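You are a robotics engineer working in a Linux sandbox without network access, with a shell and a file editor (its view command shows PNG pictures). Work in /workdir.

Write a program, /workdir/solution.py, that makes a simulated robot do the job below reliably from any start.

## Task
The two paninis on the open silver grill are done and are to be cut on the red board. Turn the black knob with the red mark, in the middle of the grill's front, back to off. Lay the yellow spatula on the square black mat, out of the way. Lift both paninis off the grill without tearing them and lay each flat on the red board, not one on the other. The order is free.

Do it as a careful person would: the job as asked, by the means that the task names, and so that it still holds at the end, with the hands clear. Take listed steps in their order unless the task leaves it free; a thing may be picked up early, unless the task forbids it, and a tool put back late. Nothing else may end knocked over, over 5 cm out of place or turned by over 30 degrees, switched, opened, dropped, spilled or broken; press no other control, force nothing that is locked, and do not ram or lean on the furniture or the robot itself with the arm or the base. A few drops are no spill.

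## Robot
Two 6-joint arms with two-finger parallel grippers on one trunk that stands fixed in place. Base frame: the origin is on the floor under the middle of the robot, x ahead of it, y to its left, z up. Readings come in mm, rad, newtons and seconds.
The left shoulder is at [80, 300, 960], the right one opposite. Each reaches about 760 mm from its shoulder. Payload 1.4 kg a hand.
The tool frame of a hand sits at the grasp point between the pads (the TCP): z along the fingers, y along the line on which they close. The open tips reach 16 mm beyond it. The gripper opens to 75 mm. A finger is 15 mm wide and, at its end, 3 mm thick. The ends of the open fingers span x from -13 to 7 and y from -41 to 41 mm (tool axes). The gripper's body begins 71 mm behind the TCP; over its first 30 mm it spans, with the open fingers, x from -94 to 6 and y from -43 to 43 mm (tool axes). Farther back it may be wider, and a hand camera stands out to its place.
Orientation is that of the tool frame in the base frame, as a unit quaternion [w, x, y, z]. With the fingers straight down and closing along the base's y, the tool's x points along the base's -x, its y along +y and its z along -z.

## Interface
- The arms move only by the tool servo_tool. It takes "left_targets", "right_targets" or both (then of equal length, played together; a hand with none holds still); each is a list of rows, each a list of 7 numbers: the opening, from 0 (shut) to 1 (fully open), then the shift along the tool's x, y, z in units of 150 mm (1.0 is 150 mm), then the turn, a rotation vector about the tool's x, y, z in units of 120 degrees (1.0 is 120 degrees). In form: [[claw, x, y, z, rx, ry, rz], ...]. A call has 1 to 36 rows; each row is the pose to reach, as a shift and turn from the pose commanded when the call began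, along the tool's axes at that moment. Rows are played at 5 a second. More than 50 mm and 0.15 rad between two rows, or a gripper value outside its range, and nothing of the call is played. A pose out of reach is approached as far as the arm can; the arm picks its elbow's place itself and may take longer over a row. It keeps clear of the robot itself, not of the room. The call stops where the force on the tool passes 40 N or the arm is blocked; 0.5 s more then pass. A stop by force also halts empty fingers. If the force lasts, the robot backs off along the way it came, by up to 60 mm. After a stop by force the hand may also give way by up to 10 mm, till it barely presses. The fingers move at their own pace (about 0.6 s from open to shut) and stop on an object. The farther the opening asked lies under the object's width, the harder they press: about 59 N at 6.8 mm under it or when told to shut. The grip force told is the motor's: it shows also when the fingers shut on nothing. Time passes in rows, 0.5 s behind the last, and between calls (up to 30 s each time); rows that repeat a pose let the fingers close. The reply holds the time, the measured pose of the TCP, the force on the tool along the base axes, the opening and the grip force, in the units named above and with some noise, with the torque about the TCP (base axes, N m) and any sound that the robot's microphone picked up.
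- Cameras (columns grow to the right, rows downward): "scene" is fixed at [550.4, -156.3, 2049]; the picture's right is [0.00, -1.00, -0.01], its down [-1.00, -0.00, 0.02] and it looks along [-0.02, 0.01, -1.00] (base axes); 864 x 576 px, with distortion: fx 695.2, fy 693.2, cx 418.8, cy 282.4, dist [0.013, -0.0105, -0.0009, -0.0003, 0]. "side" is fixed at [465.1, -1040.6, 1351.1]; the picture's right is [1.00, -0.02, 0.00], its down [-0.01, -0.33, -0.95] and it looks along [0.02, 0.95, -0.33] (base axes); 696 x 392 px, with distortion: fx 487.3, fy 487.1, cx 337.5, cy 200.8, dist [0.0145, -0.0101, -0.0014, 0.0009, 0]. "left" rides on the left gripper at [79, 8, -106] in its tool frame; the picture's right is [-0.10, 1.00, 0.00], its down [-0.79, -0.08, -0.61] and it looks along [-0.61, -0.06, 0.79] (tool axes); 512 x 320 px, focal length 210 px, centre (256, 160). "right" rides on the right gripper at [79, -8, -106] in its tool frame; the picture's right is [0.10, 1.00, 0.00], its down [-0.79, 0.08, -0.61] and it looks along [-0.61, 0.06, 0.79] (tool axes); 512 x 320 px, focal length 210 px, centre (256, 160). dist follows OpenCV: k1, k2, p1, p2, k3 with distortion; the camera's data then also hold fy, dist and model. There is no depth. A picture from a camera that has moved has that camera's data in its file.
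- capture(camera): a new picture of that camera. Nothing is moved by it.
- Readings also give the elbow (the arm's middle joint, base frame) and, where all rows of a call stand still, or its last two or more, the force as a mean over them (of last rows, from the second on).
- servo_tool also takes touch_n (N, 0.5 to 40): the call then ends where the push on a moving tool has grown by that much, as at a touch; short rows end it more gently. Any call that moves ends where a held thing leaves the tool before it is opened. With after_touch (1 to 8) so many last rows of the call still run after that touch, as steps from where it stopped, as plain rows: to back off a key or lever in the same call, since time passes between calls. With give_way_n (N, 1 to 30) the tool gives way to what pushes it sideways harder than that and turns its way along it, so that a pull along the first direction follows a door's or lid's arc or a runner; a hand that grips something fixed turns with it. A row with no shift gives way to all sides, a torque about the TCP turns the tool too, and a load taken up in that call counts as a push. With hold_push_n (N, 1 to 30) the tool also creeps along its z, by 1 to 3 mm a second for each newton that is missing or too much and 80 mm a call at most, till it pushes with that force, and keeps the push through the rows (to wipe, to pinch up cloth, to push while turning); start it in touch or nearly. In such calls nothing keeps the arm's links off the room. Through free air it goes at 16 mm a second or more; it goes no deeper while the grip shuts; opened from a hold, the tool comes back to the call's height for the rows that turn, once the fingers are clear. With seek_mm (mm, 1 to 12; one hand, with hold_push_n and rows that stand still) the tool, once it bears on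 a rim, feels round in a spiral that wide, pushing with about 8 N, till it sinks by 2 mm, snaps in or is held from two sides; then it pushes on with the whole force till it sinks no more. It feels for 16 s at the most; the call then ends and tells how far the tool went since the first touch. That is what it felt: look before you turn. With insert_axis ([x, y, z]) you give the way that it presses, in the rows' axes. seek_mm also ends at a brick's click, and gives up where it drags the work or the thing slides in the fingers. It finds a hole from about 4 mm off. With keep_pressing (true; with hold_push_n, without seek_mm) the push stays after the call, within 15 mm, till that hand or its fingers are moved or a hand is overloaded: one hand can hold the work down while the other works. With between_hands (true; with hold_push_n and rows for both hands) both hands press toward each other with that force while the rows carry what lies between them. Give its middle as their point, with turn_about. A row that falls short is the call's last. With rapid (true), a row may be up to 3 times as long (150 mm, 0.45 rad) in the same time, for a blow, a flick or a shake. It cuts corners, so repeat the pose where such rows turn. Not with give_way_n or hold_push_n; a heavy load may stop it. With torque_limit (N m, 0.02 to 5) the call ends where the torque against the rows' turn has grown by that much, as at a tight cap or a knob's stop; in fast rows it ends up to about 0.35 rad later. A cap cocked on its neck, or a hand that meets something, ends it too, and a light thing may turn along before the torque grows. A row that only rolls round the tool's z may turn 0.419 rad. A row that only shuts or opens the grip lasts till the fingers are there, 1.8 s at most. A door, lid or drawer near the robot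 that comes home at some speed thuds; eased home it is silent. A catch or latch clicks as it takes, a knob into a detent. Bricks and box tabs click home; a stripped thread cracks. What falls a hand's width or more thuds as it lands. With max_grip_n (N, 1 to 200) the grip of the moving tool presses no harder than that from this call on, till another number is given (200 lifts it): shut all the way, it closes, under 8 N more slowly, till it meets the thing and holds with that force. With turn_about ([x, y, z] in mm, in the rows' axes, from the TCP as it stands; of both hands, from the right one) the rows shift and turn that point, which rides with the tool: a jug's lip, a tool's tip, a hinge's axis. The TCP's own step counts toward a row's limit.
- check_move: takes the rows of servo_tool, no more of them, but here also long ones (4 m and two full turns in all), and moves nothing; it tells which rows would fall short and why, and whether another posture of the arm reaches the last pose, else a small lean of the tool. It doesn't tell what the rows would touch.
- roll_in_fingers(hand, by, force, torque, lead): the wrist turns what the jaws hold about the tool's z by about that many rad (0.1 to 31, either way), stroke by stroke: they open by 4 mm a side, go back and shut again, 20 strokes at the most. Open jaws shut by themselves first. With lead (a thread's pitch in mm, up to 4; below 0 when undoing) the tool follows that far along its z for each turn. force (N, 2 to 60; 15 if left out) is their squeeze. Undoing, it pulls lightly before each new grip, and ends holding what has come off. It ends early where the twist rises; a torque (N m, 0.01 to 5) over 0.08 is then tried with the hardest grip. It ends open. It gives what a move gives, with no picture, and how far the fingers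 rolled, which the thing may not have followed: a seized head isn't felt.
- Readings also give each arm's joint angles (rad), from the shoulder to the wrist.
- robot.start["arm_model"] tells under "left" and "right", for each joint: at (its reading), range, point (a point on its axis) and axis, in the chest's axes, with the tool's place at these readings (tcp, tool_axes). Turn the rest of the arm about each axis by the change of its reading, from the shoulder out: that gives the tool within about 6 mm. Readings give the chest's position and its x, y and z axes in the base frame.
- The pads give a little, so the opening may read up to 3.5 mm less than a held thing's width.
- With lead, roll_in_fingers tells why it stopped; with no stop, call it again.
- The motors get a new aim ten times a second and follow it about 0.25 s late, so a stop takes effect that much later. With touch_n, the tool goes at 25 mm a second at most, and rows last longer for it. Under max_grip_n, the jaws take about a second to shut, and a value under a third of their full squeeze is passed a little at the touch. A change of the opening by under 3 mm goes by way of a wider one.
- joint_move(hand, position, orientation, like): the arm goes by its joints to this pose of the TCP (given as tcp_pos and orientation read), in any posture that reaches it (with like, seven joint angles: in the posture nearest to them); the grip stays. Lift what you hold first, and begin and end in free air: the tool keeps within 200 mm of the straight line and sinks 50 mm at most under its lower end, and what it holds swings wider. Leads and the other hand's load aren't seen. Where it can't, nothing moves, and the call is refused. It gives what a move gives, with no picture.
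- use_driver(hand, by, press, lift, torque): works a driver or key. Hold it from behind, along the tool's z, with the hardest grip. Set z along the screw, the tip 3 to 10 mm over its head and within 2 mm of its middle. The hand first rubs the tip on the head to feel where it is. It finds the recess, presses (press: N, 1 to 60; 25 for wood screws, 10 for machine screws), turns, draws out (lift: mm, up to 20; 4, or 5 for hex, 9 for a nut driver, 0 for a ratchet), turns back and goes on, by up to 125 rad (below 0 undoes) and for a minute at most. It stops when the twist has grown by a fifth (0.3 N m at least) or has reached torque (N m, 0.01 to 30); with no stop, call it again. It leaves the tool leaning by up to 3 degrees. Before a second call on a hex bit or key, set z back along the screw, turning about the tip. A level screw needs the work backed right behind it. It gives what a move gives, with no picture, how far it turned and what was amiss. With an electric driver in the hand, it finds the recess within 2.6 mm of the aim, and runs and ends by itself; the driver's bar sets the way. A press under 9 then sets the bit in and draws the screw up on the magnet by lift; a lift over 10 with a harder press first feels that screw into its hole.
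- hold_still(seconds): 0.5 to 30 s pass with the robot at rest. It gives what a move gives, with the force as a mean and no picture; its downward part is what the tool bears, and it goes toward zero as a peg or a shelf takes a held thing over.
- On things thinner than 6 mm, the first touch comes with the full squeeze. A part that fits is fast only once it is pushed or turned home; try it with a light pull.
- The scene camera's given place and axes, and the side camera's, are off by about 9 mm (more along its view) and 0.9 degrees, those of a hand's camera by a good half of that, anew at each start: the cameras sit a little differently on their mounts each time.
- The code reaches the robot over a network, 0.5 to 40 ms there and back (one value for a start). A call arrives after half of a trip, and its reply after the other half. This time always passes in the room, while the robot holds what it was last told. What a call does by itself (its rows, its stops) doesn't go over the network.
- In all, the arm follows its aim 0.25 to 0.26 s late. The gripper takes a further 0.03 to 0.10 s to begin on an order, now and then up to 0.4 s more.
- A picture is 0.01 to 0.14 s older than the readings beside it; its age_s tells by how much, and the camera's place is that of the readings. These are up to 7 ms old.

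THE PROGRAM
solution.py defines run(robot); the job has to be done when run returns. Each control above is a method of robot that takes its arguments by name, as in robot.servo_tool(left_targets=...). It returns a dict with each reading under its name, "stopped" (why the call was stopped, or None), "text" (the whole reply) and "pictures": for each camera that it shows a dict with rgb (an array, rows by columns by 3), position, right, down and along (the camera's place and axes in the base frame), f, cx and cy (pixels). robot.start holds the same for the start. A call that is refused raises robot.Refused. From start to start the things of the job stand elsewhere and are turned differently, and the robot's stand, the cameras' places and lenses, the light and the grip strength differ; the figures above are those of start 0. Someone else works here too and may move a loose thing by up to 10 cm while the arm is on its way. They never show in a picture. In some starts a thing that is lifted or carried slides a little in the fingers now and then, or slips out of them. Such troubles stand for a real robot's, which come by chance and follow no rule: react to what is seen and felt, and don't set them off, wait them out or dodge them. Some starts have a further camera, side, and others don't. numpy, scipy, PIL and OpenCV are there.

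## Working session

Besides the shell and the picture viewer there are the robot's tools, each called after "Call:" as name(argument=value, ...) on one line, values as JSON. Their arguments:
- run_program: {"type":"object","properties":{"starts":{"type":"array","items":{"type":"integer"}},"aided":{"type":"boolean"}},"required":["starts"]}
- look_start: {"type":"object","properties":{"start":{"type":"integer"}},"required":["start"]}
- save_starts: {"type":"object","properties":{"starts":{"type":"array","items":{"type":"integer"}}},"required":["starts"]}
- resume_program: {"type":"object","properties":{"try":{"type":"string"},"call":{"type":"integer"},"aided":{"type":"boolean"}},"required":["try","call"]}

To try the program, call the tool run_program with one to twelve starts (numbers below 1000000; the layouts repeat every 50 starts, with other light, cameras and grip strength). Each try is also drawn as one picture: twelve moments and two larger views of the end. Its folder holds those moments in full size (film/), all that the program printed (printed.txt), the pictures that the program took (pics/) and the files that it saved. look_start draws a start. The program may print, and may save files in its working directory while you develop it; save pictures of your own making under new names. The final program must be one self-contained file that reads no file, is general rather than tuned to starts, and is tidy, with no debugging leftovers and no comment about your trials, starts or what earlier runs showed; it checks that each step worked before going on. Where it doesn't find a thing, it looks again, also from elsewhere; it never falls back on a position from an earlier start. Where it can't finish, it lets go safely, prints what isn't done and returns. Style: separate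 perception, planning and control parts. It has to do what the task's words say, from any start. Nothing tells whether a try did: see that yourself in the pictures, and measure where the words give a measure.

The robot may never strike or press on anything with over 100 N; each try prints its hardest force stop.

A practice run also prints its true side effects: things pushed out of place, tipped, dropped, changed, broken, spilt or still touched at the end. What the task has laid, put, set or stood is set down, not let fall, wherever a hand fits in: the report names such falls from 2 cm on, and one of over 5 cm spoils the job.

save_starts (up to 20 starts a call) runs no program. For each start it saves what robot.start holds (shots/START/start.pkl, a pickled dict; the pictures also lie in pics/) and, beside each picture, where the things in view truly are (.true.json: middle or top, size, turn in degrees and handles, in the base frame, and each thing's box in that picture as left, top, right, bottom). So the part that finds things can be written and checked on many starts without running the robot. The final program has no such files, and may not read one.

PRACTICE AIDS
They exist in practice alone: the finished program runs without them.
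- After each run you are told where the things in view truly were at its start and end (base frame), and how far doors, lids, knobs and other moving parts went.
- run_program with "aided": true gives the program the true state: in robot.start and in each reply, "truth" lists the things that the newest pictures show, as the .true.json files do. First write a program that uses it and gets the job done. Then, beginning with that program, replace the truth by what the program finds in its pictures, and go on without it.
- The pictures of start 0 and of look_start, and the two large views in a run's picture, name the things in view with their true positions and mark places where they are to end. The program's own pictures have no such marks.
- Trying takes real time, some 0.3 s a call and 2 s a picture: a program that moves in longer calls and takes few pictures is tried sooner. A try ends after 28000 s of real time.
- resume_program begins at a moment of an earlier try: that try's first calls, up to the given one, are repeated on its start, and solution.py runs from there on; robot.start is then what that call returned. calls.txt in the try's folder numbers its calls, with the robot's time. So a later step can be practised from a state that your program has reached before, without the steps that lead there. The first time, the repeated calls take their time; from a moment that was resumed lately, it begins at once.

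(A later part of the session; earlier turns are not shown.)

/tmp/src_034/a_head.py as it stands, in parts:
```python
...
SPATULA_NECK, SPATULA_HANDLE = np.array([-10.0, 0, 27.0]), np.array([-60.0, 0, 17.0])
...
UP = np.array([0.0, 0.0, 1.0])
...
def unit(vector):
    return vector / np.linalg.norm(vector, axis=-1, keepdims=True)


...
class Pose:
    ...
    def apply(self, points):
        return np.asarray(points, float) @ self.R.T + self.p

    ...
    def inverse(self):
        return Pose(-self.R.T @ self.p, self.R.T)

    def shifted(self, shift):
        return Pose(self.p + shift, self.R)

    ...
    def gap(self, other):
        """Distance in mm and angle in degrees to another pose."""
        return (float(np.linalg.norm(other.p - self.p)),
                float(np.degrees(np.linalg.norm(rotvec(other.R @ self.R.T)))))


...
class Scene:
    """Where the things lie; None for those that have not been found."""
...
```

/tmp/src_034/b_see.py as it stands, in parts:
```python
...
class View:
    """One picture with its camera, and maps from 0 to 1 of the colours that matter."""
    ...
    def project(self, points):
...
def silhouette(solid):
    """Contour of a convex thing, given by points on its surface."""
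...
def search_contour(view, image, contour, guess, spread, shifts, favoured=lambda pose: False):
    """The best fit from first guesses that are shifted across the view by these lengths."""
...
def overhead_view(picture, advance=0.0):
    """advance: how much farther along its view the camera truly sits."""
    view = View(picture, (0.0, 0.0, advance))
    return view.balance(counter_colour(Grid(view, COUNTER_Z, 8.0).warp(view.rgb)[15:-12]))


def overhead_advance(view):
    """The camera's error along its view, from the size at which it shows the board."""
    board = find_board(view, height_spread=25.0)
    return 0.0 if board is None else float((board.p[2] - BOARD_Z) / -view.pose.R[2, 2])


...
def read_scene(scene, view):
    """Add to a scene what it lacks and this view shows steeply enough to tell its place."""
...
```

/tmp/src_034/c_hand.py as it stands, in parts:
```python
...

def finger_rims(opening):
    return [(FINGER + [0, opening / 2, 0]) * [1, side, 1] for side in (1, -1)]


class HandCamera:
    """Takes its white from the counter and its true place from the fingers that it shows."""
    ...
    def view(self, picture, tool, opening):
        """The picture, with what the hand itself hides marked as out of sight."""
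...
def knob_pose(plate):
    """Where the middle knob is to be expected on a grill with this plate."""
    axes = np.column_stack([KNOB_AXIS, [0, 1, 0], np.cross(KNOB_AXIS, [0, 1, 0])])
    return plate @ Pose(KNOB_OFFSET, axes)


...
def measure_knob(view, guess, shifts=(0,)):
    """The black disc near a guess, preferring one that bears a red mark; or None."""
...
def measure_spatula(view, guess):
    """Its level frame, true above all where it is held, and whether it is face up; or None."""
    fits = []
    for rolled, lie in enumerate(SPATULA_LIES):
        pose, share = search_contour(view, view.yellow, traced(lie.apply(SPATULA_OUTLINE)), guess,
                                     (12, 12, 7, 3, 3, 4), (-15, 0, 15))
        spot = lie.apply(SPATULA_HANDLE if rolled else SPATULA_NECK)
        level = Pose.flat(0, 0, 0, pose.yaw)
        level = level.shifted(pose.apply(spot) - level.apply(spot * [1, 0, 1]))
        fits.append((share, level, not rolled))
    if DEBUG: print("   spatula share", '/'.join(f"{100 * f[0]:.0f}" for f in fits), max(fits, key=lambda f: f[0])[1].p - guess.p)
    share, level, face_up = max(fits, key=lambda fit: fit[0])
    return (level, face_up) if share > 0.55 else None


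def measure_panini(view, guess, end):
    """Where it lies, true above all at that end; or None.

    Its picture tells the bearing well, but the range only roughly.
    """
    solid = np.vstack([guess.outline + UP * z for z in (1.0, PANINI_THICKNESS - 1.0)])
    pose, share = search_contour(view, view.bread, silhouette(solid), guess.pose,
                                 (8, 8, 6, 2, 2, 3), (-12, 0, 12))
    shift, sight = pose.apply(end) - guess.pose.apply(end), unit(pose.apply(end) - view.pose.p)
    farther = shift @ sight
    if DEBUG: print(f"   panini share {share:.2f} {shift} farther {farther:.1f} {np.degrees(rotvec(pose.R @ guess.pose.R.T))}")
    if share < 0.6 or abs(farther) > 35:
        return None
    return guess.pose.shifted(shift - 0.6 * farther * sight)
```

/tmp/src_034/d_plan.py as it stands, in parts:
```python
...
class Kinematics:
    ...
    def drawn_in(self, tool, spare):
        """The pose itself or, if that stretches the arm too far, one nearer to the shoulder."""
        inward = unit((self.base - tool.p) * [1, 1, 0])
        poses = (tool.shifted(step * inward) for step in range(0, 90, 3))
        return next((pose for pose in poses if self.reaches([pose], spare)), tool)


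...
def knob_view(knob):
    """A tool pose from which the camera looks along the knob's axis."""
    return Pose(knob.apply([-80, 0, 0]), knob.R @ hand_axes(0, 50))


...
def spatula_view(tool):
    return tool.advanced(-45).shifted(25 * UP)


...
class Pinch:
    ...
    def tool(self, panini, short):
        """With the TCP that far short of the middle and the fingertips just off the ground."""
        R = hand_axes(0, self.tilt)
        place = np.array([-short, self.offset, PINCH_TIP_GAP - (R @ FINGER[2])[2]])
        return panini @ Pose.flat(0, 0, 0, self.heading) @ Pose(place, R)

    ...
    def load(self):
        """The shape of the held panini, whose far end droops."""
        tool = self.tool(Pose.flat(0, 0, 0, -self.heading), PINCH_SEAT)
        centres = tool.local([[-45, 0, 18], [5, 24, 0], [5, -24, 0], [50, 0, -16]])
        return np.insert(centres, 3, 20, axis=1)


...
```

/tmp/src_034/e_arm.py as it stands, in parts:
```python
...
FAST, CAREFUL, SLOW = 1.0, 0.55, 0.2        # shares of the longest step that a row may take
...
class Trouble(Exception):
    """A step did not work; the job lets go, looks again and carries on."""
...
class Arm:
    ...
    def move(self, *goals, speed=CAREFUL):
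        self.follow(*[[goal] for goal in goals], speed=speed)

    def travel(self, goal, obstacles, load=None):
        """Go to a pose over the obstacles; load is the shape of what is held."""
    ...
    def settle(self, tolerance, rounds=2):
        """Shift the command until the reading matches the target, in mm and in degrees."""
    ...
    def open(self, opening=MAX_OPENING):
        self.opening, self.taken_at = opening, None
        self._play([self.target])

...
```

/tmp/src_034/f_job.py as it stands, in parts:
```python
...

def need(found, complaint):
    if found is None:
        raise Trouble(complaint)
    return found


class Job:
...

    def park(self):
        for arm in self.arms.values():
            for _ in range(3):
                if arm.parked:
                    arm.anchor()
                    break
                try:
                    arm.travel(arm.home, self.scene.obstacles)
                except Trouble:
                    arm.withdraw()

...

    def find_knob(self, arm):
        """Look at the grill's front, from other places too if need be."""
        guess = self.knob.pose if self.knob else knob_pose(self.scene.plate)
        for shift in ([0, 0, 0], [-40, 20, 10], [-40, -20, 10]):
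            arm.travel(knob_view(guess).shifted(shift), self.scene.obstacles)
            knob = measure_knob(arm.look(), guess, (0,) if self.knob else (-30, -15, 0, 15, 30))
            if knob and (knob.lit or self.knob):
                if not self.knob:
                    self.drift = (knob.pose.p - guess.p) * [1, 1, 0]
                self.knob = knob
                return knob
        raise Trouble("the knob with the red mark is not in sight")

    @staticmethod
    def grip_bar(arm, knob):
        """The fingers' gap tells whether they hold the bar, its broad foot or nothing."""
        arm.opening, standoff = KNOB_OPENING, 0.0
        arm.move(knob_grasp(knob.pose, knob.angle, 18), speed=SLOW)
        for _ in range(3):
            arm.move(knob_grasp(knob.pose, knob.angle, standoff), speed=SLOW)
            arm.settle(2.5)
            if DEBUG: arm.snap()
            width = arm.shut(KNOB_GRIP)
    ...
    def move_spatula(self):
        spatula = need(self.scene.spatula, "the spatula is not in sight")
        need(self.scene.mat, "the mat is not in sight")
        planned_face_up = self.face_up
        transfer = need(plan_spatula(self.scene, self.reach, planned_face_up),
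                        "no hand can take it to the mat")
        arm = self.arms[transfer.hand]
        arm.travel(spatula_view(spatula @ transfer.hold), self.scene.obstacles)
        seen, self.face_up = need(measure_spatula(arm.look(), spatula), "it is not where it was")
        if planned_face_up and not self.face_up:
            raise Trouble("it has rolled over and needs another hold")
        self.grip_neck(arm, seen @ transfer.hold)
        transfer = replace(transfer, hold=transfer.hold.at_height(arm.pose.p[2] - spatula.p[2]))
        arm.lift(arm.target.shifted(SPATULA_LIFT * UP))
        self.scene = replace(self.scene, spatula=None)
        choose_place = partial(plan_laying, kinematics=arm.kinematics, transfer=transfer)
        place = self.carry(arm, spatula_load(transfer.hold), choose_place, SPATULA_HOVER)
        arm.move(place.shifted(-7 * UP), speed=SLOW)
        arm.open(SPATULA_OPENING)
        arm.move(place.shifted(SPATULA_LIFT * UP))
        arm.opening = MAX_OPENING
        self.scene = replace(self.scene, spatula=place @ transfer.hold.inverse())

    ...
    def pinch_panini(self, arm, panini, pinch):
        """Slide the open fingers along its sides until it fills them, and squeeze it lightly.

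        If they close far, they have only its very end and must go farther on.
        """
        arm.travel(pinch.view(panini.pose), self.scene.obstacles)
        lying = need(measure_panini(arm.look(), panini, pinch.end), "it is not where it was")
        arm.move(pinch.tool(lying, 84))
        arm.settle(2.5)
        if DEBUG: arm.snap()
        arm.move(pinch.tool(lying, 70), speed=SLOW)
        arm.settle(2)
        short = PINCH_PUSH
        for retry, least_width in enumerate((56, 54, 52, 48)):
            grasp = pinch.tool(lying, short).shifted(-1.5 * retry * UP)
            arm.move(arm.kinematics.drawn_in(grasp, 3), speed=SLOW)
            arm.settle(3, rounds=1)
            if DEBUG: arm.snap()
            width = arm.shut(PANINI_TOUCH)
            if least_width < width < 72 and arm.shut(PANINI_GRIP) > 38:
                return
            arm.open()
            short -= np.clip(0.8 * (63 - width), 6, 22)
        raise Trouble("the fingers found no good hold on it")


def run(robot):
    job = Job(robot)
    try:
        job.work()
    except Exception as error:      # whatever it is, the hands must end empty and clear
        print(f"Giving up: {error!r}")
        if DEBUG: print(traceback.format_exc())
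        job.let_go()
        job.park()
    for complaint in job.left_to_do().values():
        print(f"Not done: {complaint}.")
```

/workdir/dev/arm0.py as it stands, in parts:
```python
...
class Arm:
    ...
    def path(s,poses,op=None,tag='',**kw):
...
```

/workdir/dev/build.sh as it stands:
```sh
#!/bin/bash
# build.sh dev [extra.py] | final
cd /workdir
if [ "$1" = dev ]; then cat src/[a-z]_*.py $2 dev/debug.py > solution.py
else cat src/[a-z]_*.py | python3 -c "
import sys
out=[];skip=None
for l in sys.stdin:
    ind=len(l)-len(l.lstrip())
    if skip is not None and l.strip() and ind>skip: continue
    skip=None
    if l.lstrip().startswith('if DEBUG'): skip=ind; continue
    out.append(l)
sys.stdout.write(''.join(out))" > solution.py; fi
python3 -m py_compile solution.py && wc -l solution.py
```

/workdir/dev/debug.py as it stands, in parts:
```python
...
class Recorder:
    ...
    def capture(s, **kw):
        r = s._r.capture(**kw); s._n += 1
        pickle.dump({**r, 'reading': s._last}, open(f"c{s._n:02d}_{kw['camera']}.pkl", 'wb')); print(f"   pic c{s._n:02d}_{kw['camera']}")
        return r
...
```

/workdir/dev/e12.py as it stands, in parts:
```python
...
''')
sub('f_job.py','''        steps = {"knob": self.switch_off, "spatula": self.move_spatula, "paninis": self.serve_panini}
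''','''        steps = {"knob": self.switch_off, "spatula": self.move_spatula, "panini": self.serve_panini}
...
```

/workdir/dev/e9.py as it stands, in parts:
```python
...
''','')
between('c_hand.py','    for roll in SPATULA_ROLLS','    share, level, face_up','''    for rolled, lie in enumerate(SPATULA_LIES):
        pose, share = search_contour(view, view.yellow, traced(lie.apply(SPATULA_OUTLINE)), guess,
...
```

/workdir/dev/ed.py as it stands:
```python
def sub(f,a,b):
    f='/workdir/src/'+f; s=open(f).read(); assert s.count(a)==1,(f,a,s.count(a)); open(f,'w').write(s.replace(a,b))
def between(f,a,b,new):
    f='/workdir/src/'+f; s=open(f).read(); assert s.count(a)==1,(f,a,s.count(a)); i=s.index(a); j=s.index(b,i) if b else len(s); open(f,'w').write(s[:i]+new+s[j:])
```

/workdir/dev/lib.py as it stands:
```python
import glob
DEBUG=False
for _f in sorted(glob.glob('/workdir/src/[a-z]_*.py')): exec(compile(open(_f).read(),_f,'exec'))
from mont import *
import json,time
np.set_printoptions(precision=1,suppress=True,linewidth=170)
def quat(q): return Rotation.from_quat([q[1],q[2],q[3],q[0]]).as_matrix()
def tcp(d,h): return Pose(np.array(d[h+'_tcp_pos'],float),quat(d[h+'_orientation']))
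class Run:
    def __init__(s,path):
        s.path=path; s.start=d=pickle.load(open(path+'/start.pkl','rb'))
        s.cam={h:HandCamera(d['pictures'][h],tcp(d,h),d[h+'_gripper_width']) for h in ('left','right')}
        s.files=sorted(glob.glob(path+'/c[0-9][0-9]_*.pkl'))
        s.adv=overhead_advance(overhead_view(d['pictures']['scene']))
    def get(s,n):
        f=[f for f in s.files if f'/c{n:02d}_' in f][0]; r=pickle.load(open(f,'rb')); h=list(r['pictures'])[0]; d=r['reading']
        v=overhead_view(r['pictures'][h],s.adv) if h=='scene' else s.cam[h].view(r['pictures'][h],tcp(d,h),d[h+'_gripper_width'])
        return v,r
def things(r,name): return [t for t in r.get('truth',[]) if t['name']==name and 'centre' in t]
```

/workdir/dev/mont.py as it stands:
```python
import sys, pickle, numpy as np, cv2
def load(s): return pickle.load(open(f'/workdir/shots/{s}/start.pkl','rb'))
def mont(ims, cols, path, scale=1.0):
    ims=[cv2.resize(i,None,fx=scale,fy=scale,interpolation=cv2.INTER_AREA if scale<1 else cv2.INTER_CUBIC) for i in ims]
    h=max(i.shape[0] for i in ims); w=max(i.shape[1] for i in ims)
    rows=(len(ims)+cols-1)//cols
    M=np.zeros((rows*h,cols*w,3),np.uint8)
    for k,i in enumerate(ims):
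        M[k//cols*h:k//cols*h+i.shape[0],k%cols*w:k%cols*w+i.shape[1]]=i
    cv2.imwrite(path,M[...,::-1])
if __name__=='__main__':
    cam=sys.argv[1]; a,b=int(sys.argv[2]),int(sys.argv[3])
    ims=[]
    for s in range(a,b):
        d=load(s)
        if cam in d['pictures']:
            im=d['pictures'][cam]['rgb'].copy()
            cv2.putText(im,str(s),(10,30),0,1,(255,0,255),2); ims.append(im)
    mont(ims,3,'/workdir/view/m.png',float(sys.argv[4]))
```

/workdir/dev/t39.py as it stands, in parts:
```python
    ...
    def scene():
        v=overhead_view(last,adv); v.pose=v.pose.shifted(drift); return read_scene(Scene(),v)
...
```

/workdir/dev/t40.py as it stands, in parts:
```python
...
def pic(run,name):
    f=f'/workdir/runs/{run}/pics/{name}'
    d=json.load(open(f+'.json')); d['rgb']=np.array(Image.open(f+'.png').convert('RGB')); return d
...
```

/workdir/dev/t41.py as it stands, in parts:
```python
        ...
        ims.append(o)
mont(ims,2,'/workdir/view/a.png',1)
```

View /workdir/runs/035_start334/film.png

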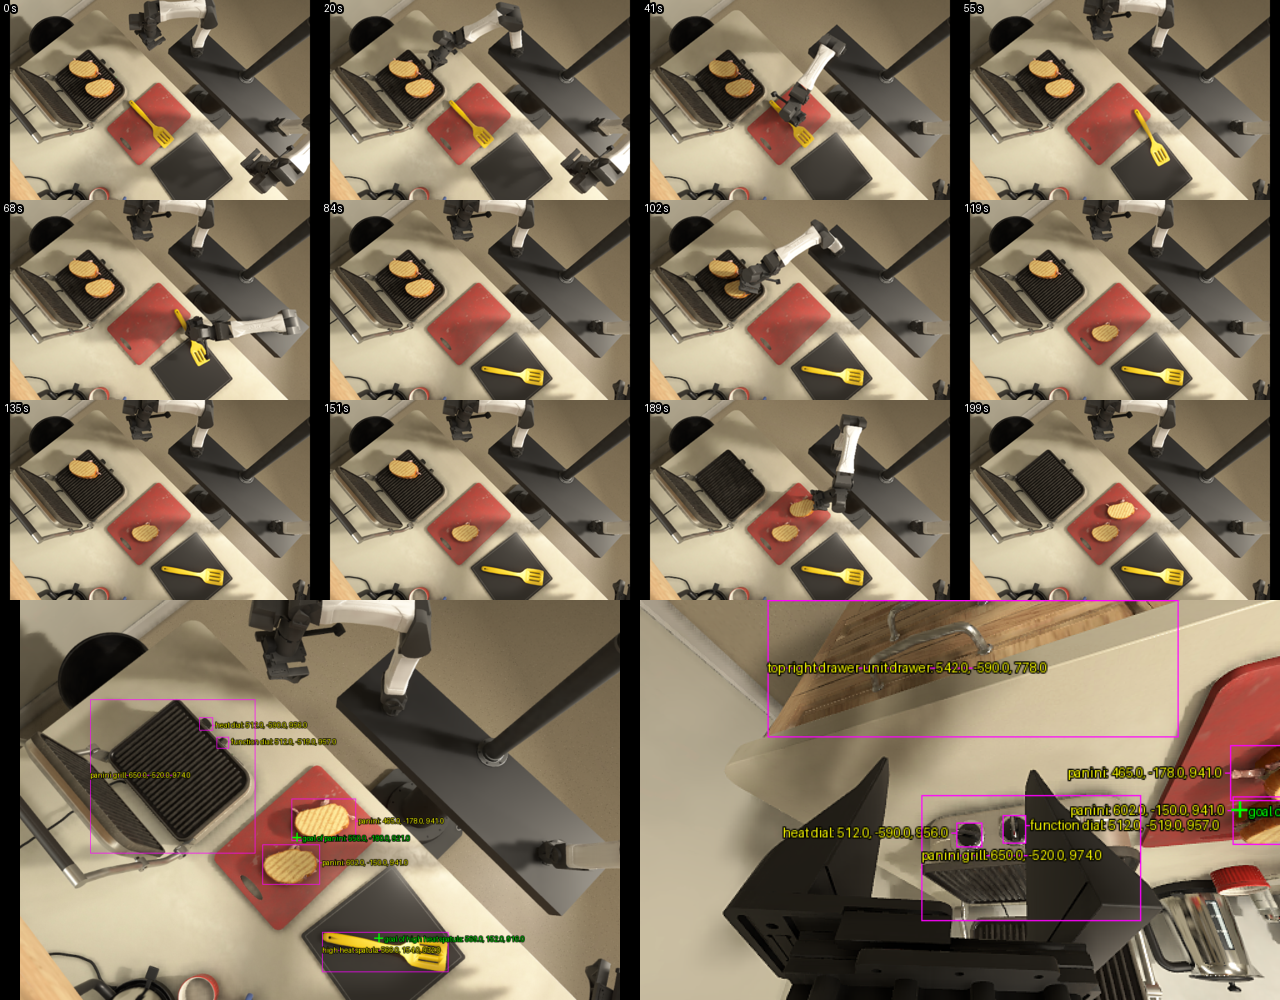

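```bash
cd /workdir/dev; cat > t42.py <<'E'
from lib import *
import sys,pickle
from PIL import Image
def pic(run,name):
    f=f'/workdir/runs/{run}/pics/{name}'
    d=json.load(open(f+'.json')); d['rgb']=np.array(Image.open(f+'.png').convert('RGB')); return d
r=Run('/workdir/runs/036_start334'); st=r.start
mount=tcp(st,'right').inverse()@View(st['pictures']['right']).pose
run='035_start334'; cam=r.cam['right']
def look(n,w=75.):
    p=pic(run,n); t=View(p).pose@mount.inverse(); return cam.view(p,t,w),t
for n in ('002_right','018_right','025_right','062_right'): look(n)
ims=[]
for s,n in (('087_scene','089_right'),('102_scene','104_right'),('117_scene','119_right')):
    sc=read_scene(Scene(),overhead_view(pic(run,s),r.adv)); g=[p for p in sc.paninis if p.pose.p[2]>990][0]
    if not ims: drift=np.array([611.8,-580.3,1004])-g.pose.p
    g=replace(g,pose=g.pose.shifted(drift))
    v,t=look(n); print(g.pose.p,g.pose.yaw,t.p,cam.mount_shift)
    solid=np.vstack([g.outline+UP*z for z in (1.,39.)]); c=silhouette(solid)
    pose,share=search_contour(v,v.bread,c,g.pose,(8,8,6,2,2,3),(-12,0,12)); e=np.array([-55,0,10.]); print('   ',share,pose.apply(e)-g.pose.apply(e))
    K=2; o=cv2.resize(v.rgb[20:260,130:380],None,fx=K,fy=K)
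    for P,col in ((g.pose,(0,0,255)),(pose,(0,255,0))):
        for q in (v.project(P.apply(c(v,P)[0]))-[130,20]+.5)*K: cv2.circle(o,tuple(q.astype(int)),1,col,-1)
    ims.append(o)
mont(ims,3,'/workdir/view/a.png',1)
E
python3 t42.py
```

```text
[ 611.8 -580.3 1004. ] -54.979629471662626 [ 549.4 -517.6 1052.3] [0.8 3.9 3.3]
    0.85 [  6.4   4.  -16.4]
[ 611.8 -580.3 1004. ] -55.03739880162578 [ 549.3 -516.9 1053.9] [0.8 4.  3.2]
    0.8375 [  6.1   4.8 -16. ]
[ 611.7 -580.3 1004. ] -54.82171095950202 [ 549.5 -516.5 1049.5] [0.8 4.1 3.1]
    0.85 [  6.6   4.5 -16. ]
```

View /workdir/view/a.png

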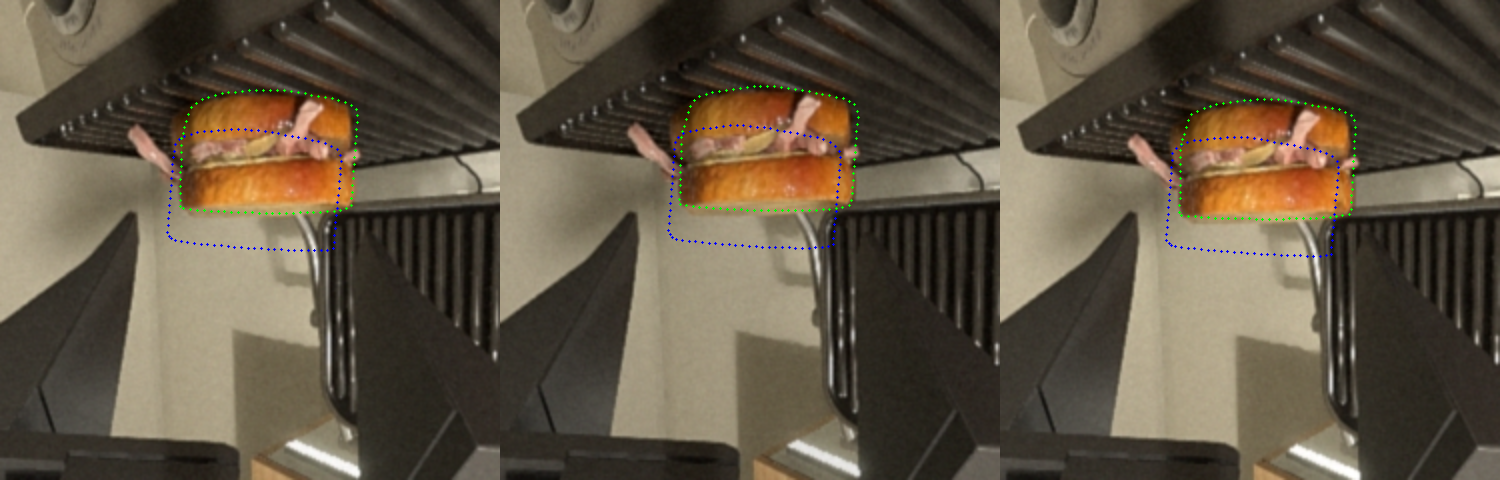

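```bash
cd /workdir; sed -n '72,82p' runs/035_start334/calls.txt | tr '\n' ';'; cat > solution.py <<'E'
def run(robot):
    r = robot.start
    print({k: v for k, v in r.items() if k.startswith('right') or k in ('time', 'stopped')})
    for c in ('right', 'side', 'scene'):
        robot.capture(camera=c)
E
```

```text
72 123.4 s capture;73 124.6 s servo_tool;74 125.3 s servo_tool;75 126.0 s servo_tool;76 127.1 s servo_tool;77 127.9 s servo_tool;78 128.7 s servo_tool;79 130.4 s servo_tool;80 131.1 s servo_tool;81 132.2 s servo_tool;82 134.7 s servo_tool;
```

Call:
resume_program(try="035_start334", call=79)

```text
start 334: the program ran to its end; ended at 130 s after 3 calls; force stops 0; side effects: grill is still touched; picture: runs/037_start334/film.png
truly, at the start (base frame, mm): function dial middle [512.0, -518.0, 957.0], turned to 80.5 degrees (shut 0.0, open 80.0); high heat spatula middle [550.0, -181.0, 936.0], turned -90.0 degrees; table mat top [569.0, 152.0, 916.0], turned 174.0 degrees; panini middle [620.0, -457.0, 1024.0]; board top [550.0, -180.0, 921.0], turned 0.0 degrees; panini middle [616.0, -590.0, 1024.0]; heat dial middle [512.0, -590.0, 956.0], turned to 216.0 degrees (shut 0.0, open 216.0); table mat middle [569.0, 152.0, 913.0], turned 174.0 degrees; dinner plate middle [550.0, 600.0, 922.0], turned -90.0 degrees; top right drawer unit drawer middle [542.0, -590.0, 778.0], slid to 0.0 (shut 0.0, open 475.0); panini grill middle [650.0, -520.0, 974.0], turned -90.0 degrees; left cabinet drawer middle [542.0, 555.0, 778.0], slid to 0.0 (shut 0.0, open 475.0); plastic board middle [550.0, -180.0, 915.0], turned 0.0 degrees
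truly, at the end (base frame, mm): function dial middle [512.0, -518.0, 957.0], turned to 0.5 degrees (shut 0.0, open 80.0); high heat spatula middle [566.0, 154.0, 932.0], turned -52.0 degrees; table mat top [569.0, 152.0, 916.0], turned 174.0 degrees; panini middle [602.0, -149.0, 941.0]; board top [550.0, -180.0, 921.0], turned 0.0 degrees; panini middle [616.0, -590.0, 1024.0]; panini grill middle [650.0, -520.0, 974.0], turned -90.0 degrees; heat dial middle [512.0, -590.0, 956.0], turned to 216.0 degrees (shut 0.0, open 216.0); upper grill plate middle [819.0, -520.0, 1140.0], turned to 1.7 degrees (shut 0.0, open 21.0); dinner plate middle [550.0, 600.0, 922.0], turned -90.0 degrees; grill lid middle [841.0, -520.0, 1204.0], turned to 90.0 degrees (shut 0.0, open 90.0); plastic board middle [550.0, -180.0, 915.0], turned 0.0 degrees; left cabinet drawer middle [542.0, 555.0, 778.0], slid to 0.0 (shut 0.0, open 475.0)
truly, parts that move: function dial turns from 0 (shut) to 80 (open) degrees: 80.5 at the start, 0.5 to 80.5 on the way, 0.5 at the end; heat dial turns from 0 (shut) to 216 (open) degrees: 216 at the start, 216 to 216 on the way, 216 at the end; top right drawer unit drawer slides from 0 (shut) to 475 (open) mm: 0 at the start, 0 to 0 on the way, 0 at the end; left cabinet drawer slides from 0 (shut) to 475 (open) mm: 0 at the start, 0 to 0 on the way, 0 at the end; second right drawer unit drawer slides from 0 (shut) to 475 (open) mm: 0 at the start, 0 to 0 on the way, 0 at the end; upper grill plate turns from 0 (shut) to 21 (open) degrees: 2.6 at the start, 1.7 to 2.6 on the way, 1.7 at the end; grill lid turns from 0 (shut) to 90 (open) degrees: 90 at the start, 90 to 90 on the way, 90 at the end; middle cabinet drawer slides from 0 (shut) to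 475 (open) mm: 0 at the start, 0 to 0 on the way, 0 at the end
{'stopped': None, 'time': 130.4, 'right_tcp_pos': [568.5, -522.7, 1005.7], 'right_orientation': [0.374, 0.332, 0.848, -0.177], 'right_force': [-16.1, 13.6, 3.3], 'right_moment': [-0.26, 0.04, -0.56], 'right_gripper_width': 74.8, 'right_grasp_force': 0.5, 'right_joint angles': [-0.326, 0.583, 0.0, 1.148, 0.62, 1.934, 0.267], 'right_elbow': [217.1, -352.9, 1180.1], "right joints allow a turn about the tool's z of": [1.745, -2.269]}
```

```bash
cd /workdir; dev/build.sh final; cd dev; ls ../runs/037_start334/pics | grep png | tail -4; python3 - <<'E'
from lib import *
import json
from PIL import Image
fs=sorted(glob.glob('/workdir/runs/037_start334/pics/*.png'))
r=[f for f in fs if 'right' in f][-1]; s=[f for f in fs if 'side' in f][-1]
a=np.array(Image.open(r).convert('RGB')); b=np.array(Image.open(s).convert('RGB'))
d=json.load(open(s[:-4]+'.json')); d['rgb']=b; c=View(d).project(np.array([550,-520,1020.])).astype(int)
mont([cv2.resize(a[40:260,110:400],None,fx=2.4,fy=2.4),cv2.resize(b[max(c[1]-55,0):c[1]+55,max(c[0]-72,0):c[0]+73],(696,528))],2,'/workdir/view/a.png',1)
E
```

```text
1516 solution.py
100_right.png
101_side.png
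102_scene.png
```

View /workdir/view/a.png

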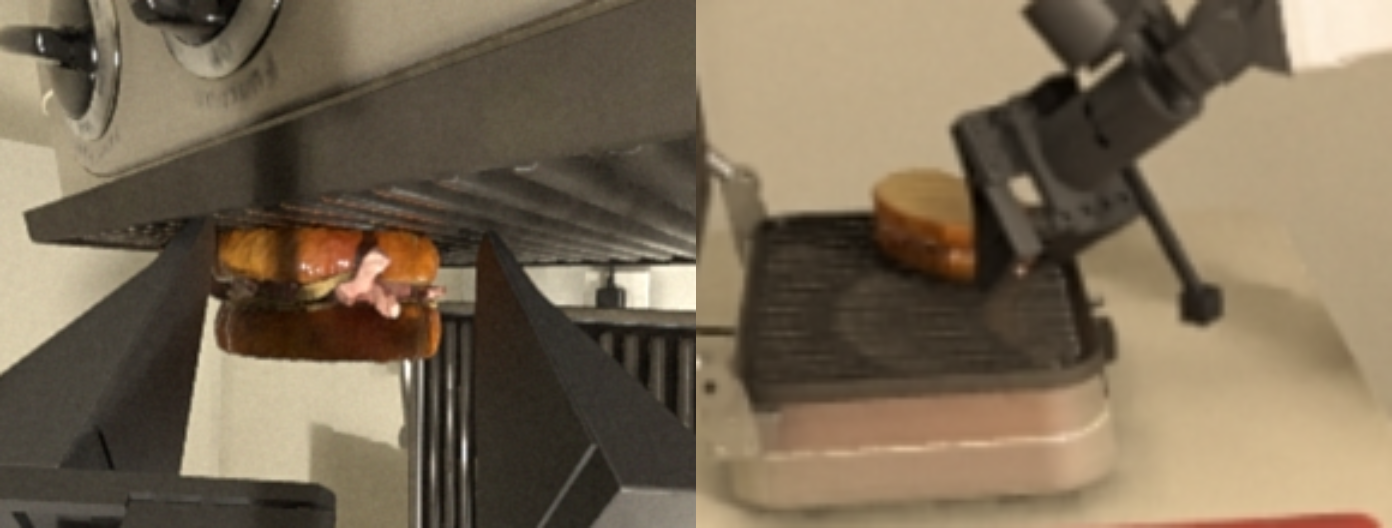

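```bash
cd /workdir; for s in 330 336; do grep -n -B2 -E ' A[0-9]+,' runs/036_start$s/printed.txt | grep -v 'A550,-180' | grep -B2 -E ' A[0-9]+,' | sed -E 's/ +/ /g' | cut -c1-150 | head -14; echo; done
cd dev; cat > e20.py <<'E'
from ed import *
sub('c_hand.py','''                                 (8, 8, 6, 2, 2, 3), (-12, 0, 12))''','''                                 (8, 8, 6, 2, 2, 3), WIDE_SEARCH)''')
sub('c_hand.py','''(12, 12, 7, 3, 3, 4), (-15, 0, 15))''','''(12, 12, 7, 3, 3, 4), WIDE_SEARCH)''')
sub('c_hand.py','''def finger_rims(opening):''','''WIDE_SEARCH = (-30, -15, 0, 15, 30)     # mm; a hand sees things that far from where it expects them


def finger_rims(opening):''')
sub('c_hand.py','''    share, level, face_up = max(fits, key=lambda fit: fit[0])
''','''    share, level, face_up = max(fits, key=lambda fit: fit[0] + 0.08 * fit[2])
''')
between('f_job.py','''    def park(self):''','''    def park(self):''','') if False else None
sub('f_job.py','''    def park(self):''','''    def inspect(self, arm, viewpoint, measure, complaint):
        """Measure a thing with the hand's camera, from other places too if need be."""
        for shift in ([0, 0, 0], [-40, 15, 10], [-40, -15, 25]):
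            arm.travel(viewpoint.shifted(shift), self.scene.obstacles)
            if found := measure(arm.look()):
                return found
        raise Trouble(complaint)

    def park(self):''')
s=open('/workdir/src/f_job.py').read()
a=s.index('    def find_knob(self, arm):'); b=s.index('    @staticmethod\n    def grip_bar')
s=s[:a]+'''    def find_knob(self, arm):
        """At first it is known by its red mark, and its place corrects the overhead camera."""
        def measure(view):
            knob = measure_knob(view, guess, (0,) if self.knob else WIDE_SEARCH)
            return knob if knob and (knob.lit or self.knob) else None

        guess = self.knob.pose if self.knob else knob_pose(self.scene.plate)
        knob = self.inspect(arm, knob_view(guess), measure, "the marked knob is not in sight")
        if not self.knob:
            self.drift = (knob.pose.p - guess.p) * [1, 1, 0]
        self.knob = knob
        return knob

'''+s[b:]
open('/workdir/src/f_job.py','w').write(s)
sub('f_job.py','''        arm.travel(spatula_view(spatula @ transfer.hold), self.scene.obstacles)
        seen, self.face_up = need(measure_spatula(arm.look(), spatula), "it is not where it was")
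''','''        seen, self.face_up = self.inspect(arm, spatula_view(spatula @ transfer.hold),
                                          partial(measure_spatula, guess=spatula), NOT_THERE)
''')
sub('f_job.py','''        arm.travel(pinch.view(panini.pose), self.scene.obstacles)
        lying = need(measure_panini(arm.look(), panini, pinch.end), "it is not where it was")
''','''        lying = self.inspect(arm, pinch.view(panini.pose),
                             partial(measure_panini, guess=panini, end=pinch.end), NOT_THERE)
''')
sub('f_job.py','''        for retry, least_width in enumerate((56, 54, 52, 48)):
            grasp = pinch.tool(lying, short).shifted(-1.5 * retry * UP)
            arm.move(arm.kinematics.drawn_in(grasp, 3), speed=SLOW)
            arm.settle(3, rounds=1)
''','''        for least_width in (56, 54, 52, 48):
            raised = self.slide_over_ribs(arm, pinch.tool(lying, short))
''')
sub('f_job.py','''            short -= np.clip(0.8 * (63 - width), 6, 22)
        raise Trouble("the fingers found no good hold on it")
''','''            short -= np.clip(0.8 * (63 - width), 6, 22)
            lying = lying.shifted((raised or -1.5) * UP)
        raise Trouble("the fingers found no good hold on it")

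    @staticmethod
    def slide_over_ribs(arm, grasp):
        """Fingertips that catch are drawn back and sent on higher; returns by how much."""
        for raised in (0, 4, 8):
            goal = arm.kinematics.drawn_in(grasp.shifted(raised * UP), 3)
            with suppress(Trouble):
                arm.move(goal, speed=SLOW)
            lag = (goal.p - arm.pose.p) * [1, 1, 0]
            if np.linalg.norm(lag) < 12:
                arm.settle(3, rounds=1)
                return raised
            arm.move(goal.shifted(4 * UP - lag - 6 * unit(lag)))
            arm.settle(2)
        raise Trouble("the fingers are blocked")
''')
sub('f_job.py','''def need(found, complaint):''','''NOT_THERE = "the hand does not see it where it lay"


def need(found, complaint):''')
E
python3 e20.py; cd ..; dev/build.sh final; awk 'length>100' solution.py
```

```text
54-69.9 r settle n1 p[ 610 -205 948] e[-1.1 0.2 -4.2] 0.4d F[-4 0 0] M[-4 0 -4] w48.0 g0.1 
55-70.6 r settle n1 p[ 612 -205 951] e[ 0.8 0.5 -1.2] 0.4d F[-6 0 -3] M[-4 -5 1] w48.0 g0.0 
56:72.3 r move n6 p[ 632 -203 948] e[ 1.4 0.3 24. ] 2.1d F[-8 -1 5] M[-11 18 -7] w48.0 g0.0 S623,-123,938/-85.0/129 A558,-178,915 
--
70-SCENE G [ 642 -520 1004]0 B [ 556 -180 921]1 M [465 166 916]75 S [469 176 916]109 -5 [('[ 619 -590 1004]-54', -345), ('[ 621 -456 1004]-35', -200)]
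71-PINCH Pinch(hand='right', heading=0, tilt=45, offset=-2.0431701691653323) [ 620.8 -455.9 1004. ] -34.68075193836185
72:96.6 r travel n11 p[ 545 -407 1042] e[-0.9 -0.4 -7.6] 1.3d F[ 8 -2 3] M[ 5 10 3] w75.0 g0.0 A558,-178,915 
--
98-SCENE G [ 642 -520 1004]0 B [ 556 -180 921]1 M [465 166 916]75 S [469 176 916]109 -6 [('[ 619 -589 1004]-55', -345), ('[ 620 -163 921]-34', 67)]
99-PINCH Pinch(hand='right', heading=15, tilt=55, offset=6.720640373057723) [ 618.7 -589.3 1004. ] -54.60372577843327
100:128.6 r travel n11 p[ 552 -528 1047] e[-1.5 -0.8 -1.5] 0.4d F[ 5 -2 4] M[ 0 14 0] w75.0 g0.1 A558,-178,915 

47-63.7 l move n3 p[445 -54 975] e[-1.5 -1.6 9.1] 0.9d F[ 3 -3 4] M[11 12 -1] w48.0 g0.1 
48-64.4 l settle n1 p[447 -52 964] e[-0.1 0.2 -2.2] 0.2d F[-1 0 1] M[ 3 0 -6] w48.0 g0.2 
49:66.1 l move n6 p[459 -64 948] e[-1.5 3.2 10.5] 0.6d F[-6 6 4] M[ 4 15 -9] w48.0 g0.1 S456,-49,934/-80.0/1 A552,-182,915 

1544 solution.py
```

```bash
cd /workdir/dev; cat > t43.py <<'E'
# wide vs narrow search on logged hand views
from lib import *
import lib,sys,re,pickle
def one(path):
    L=open(path+'/printed.txt').read().split('\n'); st=pickle.load(open(path+'/start.pkl','rb'))
    adv=overhead_advance(overhead_view(st['pictures']['scene']))
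    cams={h:HandCamera(st['pictures'][h],tcp(st,h),st[h+'_gripper_width']) for h in('left','right')}
    last=st['pictures']['scene']; drift=np.zeros(3); knob=None; out=[]
    for i,l in enumerate(L):
        m=re.match(r'\s+pic (c\d+)_(\w+)',l)
        if not m: continue
        kind=L[i+1].split()[0] if 'share' in L[i+1] else None; h=m.group(2)
        if h!='scene' and not kind: continue
        r=pickle.load(open(f'{path}/{m.group(1)}_{h}.pkl','rb')); d=r['reading']
        if h=='scene': last=r['pictures'][h]; continue
        v=cams[h].view(r['pictures'][h],tcp(d,h),d[h+'_gripper_width'])
        if kind=='knob' and knob: continue
        o=overhead_view(last,adv); o.pose=o.pose.shifted(drift); sc=read_scene(Scene(),o)
        if kind=='knob':
            g=knob_pose(sc.plate); knob=measure_knob(v,g,(-30,-15,0,15,30)); drift=(knob.pose.p-g.p)*[1,1,0]; continue
        vals=[]
        for S in ((-12,0,12) if kind=='panini' else (-15,0,15),(-30,-15,0,15,30)):
            lib.WIDE_SEARCH=S; t=time.process_time()
            if kind=='spatula':
                k=measure_spatula(v,sc.spatula); vals.append(k and np.r_[k[0].apply(SPATULA_NECK)-sc.spatula.apply(SPATULA_NECK),99*k[1]])
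            else:
                p=min(sc.paninis,key=lambda p:p.pose.gap(tcp(d,h))[0]); k=measure_panini(v,p,np.array([-55,0,10.])); vals.append(k and np.r_[k.p-p.pose.p,0])
        out.append((kind,path.split('/')[-1]+m.group(1),*vals,time.process_time()-t))
    return out
if __name__=='__main__':
    from multiprocessing import Pool
    cv2.setNumThreads(1)
    paths=[p for g in sys.argv[1:] for p in sorted(glob.glob('/workdir/runs/'+g)) if glob.glob(p+'/start.pkl')]
    with Pool(2) as p: O=[x for o in p.map(one,paths) for x in o]
    for kind in('spatula','panini'):
        A=[x for x in O if x[0]==kind]; print(kind,len(A),'time',np.mean([x[4] for x in A]))
        for x in A:
            if x[2] is None or x[3] is None or np.abs(x[2]-x[3]).max()>2.5: print('  ',x[1],x[2],x[3])
E
timeout 570 python3 t43.py '036_*' '033_*' '025_*' '024_*' '023_*' 2>&1 | tail -40
```

```text
spatula 73 time 0.28115333294520445
   023_start57c09 [ 5.9  5.8 -0.7  0. ] [ 5.5 15.7  6.8  0. ]
   023_start72c09 None [  1.6  24.1 -34.6  99. ]
   023_start80c10 None None
panini 81 time 0.0697272380617281
   036_start336c22 None [ 8.4 18.8 22.1  0. ]
   036_start336c24 None [ 6.1 14.9 21.3  0. ]
   036_start336c26 None [ 5.3 13.1 20.8  0. ]
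   036_start336c28 None [ 4.5 12.1 22.3  0. ]
   036_start336c30 None [ 4.5 11.7 21.5  0. ]
   036_start336c32 None [ 2.5  7.5 21.9  0. ]
   036_start336c34 None [ 1.7  7.  21.8  0. ]
   036_start336c36 None [ 4.7 12.2 21.3  0. ]
   033_start213c23 [-1.9 -8.  10.2  0. ] [-4.6 -7.2  9.4  0. ]
   025_start69c24 [-2.9  7.6 16.3  0. ] [-0.7  3.5 18.3  0. ]
   023_start72c38 None None
   023_start72c40 None None
   023_start72c42 None None
   023_start72c45 None None
```

```bash
cd /workdir/dev; python3 - <<'E'
from ed import *
sub('c_hand.py','''    return (level, face_up) if share > 0.55 else None
''','''    return (level, face_up) if share > 0.55 and level.gap(guess)[0] < 40 else None
''')
E
cd ..; dev/build.sh dev; cp -r src /tmp/src_038
```

```text
1608 solution.py
```

Call:
run_program(starts=[336,334,335,337,338,339,319,300], aided=true)

```text
start 336: the program ran to its end; ended at 149 s after 105 calls; force stops 0; side effects: none; picture: runs/038_start336/film.png
truly, at the start (base frame, mm): function dial middle [512.0, -518.0, 957.0], turned to 80.5 degrees (shut 0.0, open 80.0); high heat spatula middle [550.0, -181.0, 936.0], turned -90.0 degrees; table mat top [524.0, 159.0, 916.0], turned 75.0 degrees; panini middle [620.0, -457.0, 1024.0]; board top [550.0, -180.0, 921.0], turned 0.0 degrees; panini middle [616.0, -590.0, 1024.0]; table mat middle [524.0, 159.0, 913.0], turned 75.0 degrees; heat dial middle [512.0, -590.0, 956.0], turned to 216.0 degrees (shut 0.0, open 216.0); dinner plate middle [550.0, 600.0, 922.0], turned -90.0 degrees; panini grill middle [650.0, -520.0, 974.0], turned -90.0 degrees; top right drawer unit drawer middle [542.0, -590.0, 778.0], slid to 0.0 (shut 0.0, open 475.0); plastic board middle [550.0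, -180.0, 915.0], turned 0.0 degrees; left cabinet drawer middle [542.0, 555.0, 778.0], slid to 0.0 (shut 0.0, open 475.0)
truly, at the end (base frame, mm): function dial middle [512.0, -518.0, 957.0], turned to -0.8 degrees (shut 0.0, open 80.0); high heat spatula middle [521.0, 136.0, 932.0], turned -59.0 degrees; table mat top [524.0, 159.0, 916.0], turned 75.0 degrees; panini middle [613.0, -194.0, 941.0]; board top [556.0, -185.0, 921.0], turned 0.0 degrees; panini middle [477.0, -245.0, 941.0]; heat dial middle [512.0, -590.0, 956.0], turned to 216.0 degrees (shut 0.0, open 216.0); dinner plate middle [550.0, 600.0, 922.0], turned -90.0 degrees; panini grill middle [650.0, -520.0, 974.0], turned -90.0 degrees; top right drawer unit drawer middle [542.0, -590.0, 778.0], slid to 0.0 (shut 0.0, open 475.0); plastic board middle [556.0, -185.0, 915.0], turned 0.0 degrees; table mat middle [524.0, 159.0, 913.0], turned 75.0 degrees
truly, parts that move: function dial turns from 0 (shut) to 80 (open) degrees: 80.5 at the start, -1.5 to 80.5 on the way, -0.8 at the end; heat dial turns from 0 (shut) to 216 (open) degrees: 216 at the start, 216 to 216 on the way, 216 at the end; top right drawer unit drawer slides from 0 (shut) to 475 (open) mm: 0 at the start, 0 to 0 on the way, 0 at the end; left cabinet drawer slides from 0 (shut) to 475 (open) mm: 0 at the start, 0 to 0 on the way, 0 at the end; second right drawer unit drawer slides from 0 (shut) to 475 (open) mm: 0 at the start, 0 to 0 on the way, 0 at the end; upper grill plate turns from 0 (shut) to 21 (open) degrees: 2.6 at the start, 2.1 to 2.6 on the way, 2.1 at the end; grill lid turns from 0 (shut) to 90 (open) degrees: 90 at the start, 90 to 90 on the way, 90 at the end; middle cabinet drawer slides from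 0 (shut) to 475 (open) mm: 0 at the start, 0 to 0 on the way, 0 at the end
                                                                                                                                                                                                                                                                                                                                                                                                                                                                                                                                                                                                                                                                                                                                                                                                                                                                                                                                                                                                                                                                                                                                                                                                                                                                                                                                                                                                                                                                                                                                                                                                                                                                                                                                                                                                                                                                                                                                                                                                                                                                                                                                                                                                                                                                                                                                                                                                                    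                                                                                                                                                                             END

start 334: the program ran to its end; ended at 162 s after 113 calls; force stops 0; side effects: none; picture: runs/038_start334/film.png
truly, at the start (base frame, mm): function dial middle [512.0, -518.0, 957.0], turned to 80.5 degrees (shut 0.0, open 80.0); high heat spatula middle [550.0, -181.0, 936.0], turned -90.0 degrees; table mat top [569.0, 152.0, 916.0], turned 174.0 degrees; panini middle [620.0, -457.0, 1024.0]; board top [550.0, -180.0, 921.0], turned 0.0 degrees; panini middle [616.0, -590.0, 1024.0]; heat dial middle [512.0, -590.0, 956.0], turned to 216.0 degrees (shut 0.0, open 216.0); table mat middle [569.0, 152.0, 913.0], turned 174.0 degrees; dinner plate middle [550.0, 600.0, 922.0], turned -90.0 degrees; top right drawer unit drawer middle [542.0, -590.0, 778.0], slid to 0.0 (shut 0.0, open 475.0); panini grill middle [650.0, -520.0, 974.0], turned -90.0 degrees; left cabinet drawer middle [542.0, 555.0, 778.0], slid to 0.0 (shut 0.0, open 475.0); plastic board middle [550.0, -180.0, 915.0], turned 0.0 degrees
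truly, at the end (base frame, mm): function dial middle [512.0, -518.0, 957.0], turned to 0.3 degrees (shut 0.0, open 80.0); high heat spatula middle [567.0, 155.0, 932.0], turned -52.0 degrees; table mat top [569.0, 152.0, 916.0], turned 174.0 degrees; panini middle [601.0, -148.0, 941.0]; board top [550.0, -180.0, 921.0], turned 0.0 degrees; panini middle [460.0, -177.0, 941.0]; heat dial middle [512.0, -590.0, 956.0], turned to 216.0 degrees (shut 0.0, open 216.0); panini grill middle [650.0, -520.0, 974.0], turned -90.0 degrees; top right drawer unit drawer middle [542.0, -590.0, 778.0], slid to 0.0 (shut 0.0, open 475.0)
truly, parts that move: function dial turns from 0 (shut) to 80 (open) degrees: 80.5 at the start, 0.3 to 80.5 on the way, 0.3 at the end; heat dial turns from 0 (shut) to 216 (open) degrees: 216 at the start, 216 to 216 on the way, 216 at the end; top right drawer unit drawer slides from 0 (shut) to 475 (open) mm: 0 at the start, 0 to 0 on the way, 0 at the end; left cabinet drawer slides from 0 (shut) to 475 (open) mm: 0 at the start, 0 to 0 on the way, 0 at the end; second right drawer unit drawer slides from 0 (shut) to 475 (open) mm: 0 at the start, 0 to 0 on the way, 0 at the end; upper grill plate turns from 0 (shut) to 21 (open) degrees: 2.6 at the start, 1.7 to 2.6 on the way, 1.7 at the end; grill lid turns from 0 (shut) to 90 (open) degrees: 90 at the start, 90 to 90 on the way, 90 at the end; middle cabinet drawer slides from 0 (shut) to 475 (open) mm: 0 at the start, 0 to 0 on the way, 0 at the end
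                                                                                                                                                                                                                                                                                                                                                                                                                                                                                                                                                                                                                                                                                                                                                                                                                                                                                                                                                                                                                                                                                                                                                                                                                                                                                                                                                                                                                                                                                                                                                                                                                                                                                                                                                                                                                                                                                                                                                                                                                                                                                                                                                                                                                                                                                                                                                                                                                                                                                                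                                                                                                 END

start 335: the program ran to its end; ended at 148 s after 103 calls; force stops 0; side effects: none; picture: runs/038_start335/film.png
truly, at the start (base frame, mm): function dial middle [512.0, -518.0, 957.0], turned to 80.5 degrees (shut 0.0, open 80.0); high heat spatula middle [550.0, -181.0, 936.0], turned -90.0 degrees; table mat top [507.0, 223.0, 916.0], turned -49.0 degrees; panini middle [620.0, -457.0, 1024.0]; board top [550.0, -180.0, 921.0], turned 0.0 degrees; panini middle [616.0, -590.0, 1024.0]; table mat middle [507.0, 223.0, 913.0], turned -49.0 degrees; heat dial middle [512.0, -590.0, 956.0], turned to 216.0 degrees (shut 0.0, open 216.0); dinner plate middle [550.0, 600.0, 922.0], turned -90.0 degrees; top right drawer unit drawer middle [542.0, -590.0, 778.0], slid to 0.0 (shut 0.0, open 475.0); panini grill middle [650.0, -520.0, 974.0], turned -90.0 degrees; left cabinet drawer middle [542.0, 555.0, 778.0], slid to 0.0 (shut 0.0, open 475.0); plastic board middle [550.0, -180.0, 915.0], turned 0.0 degrees
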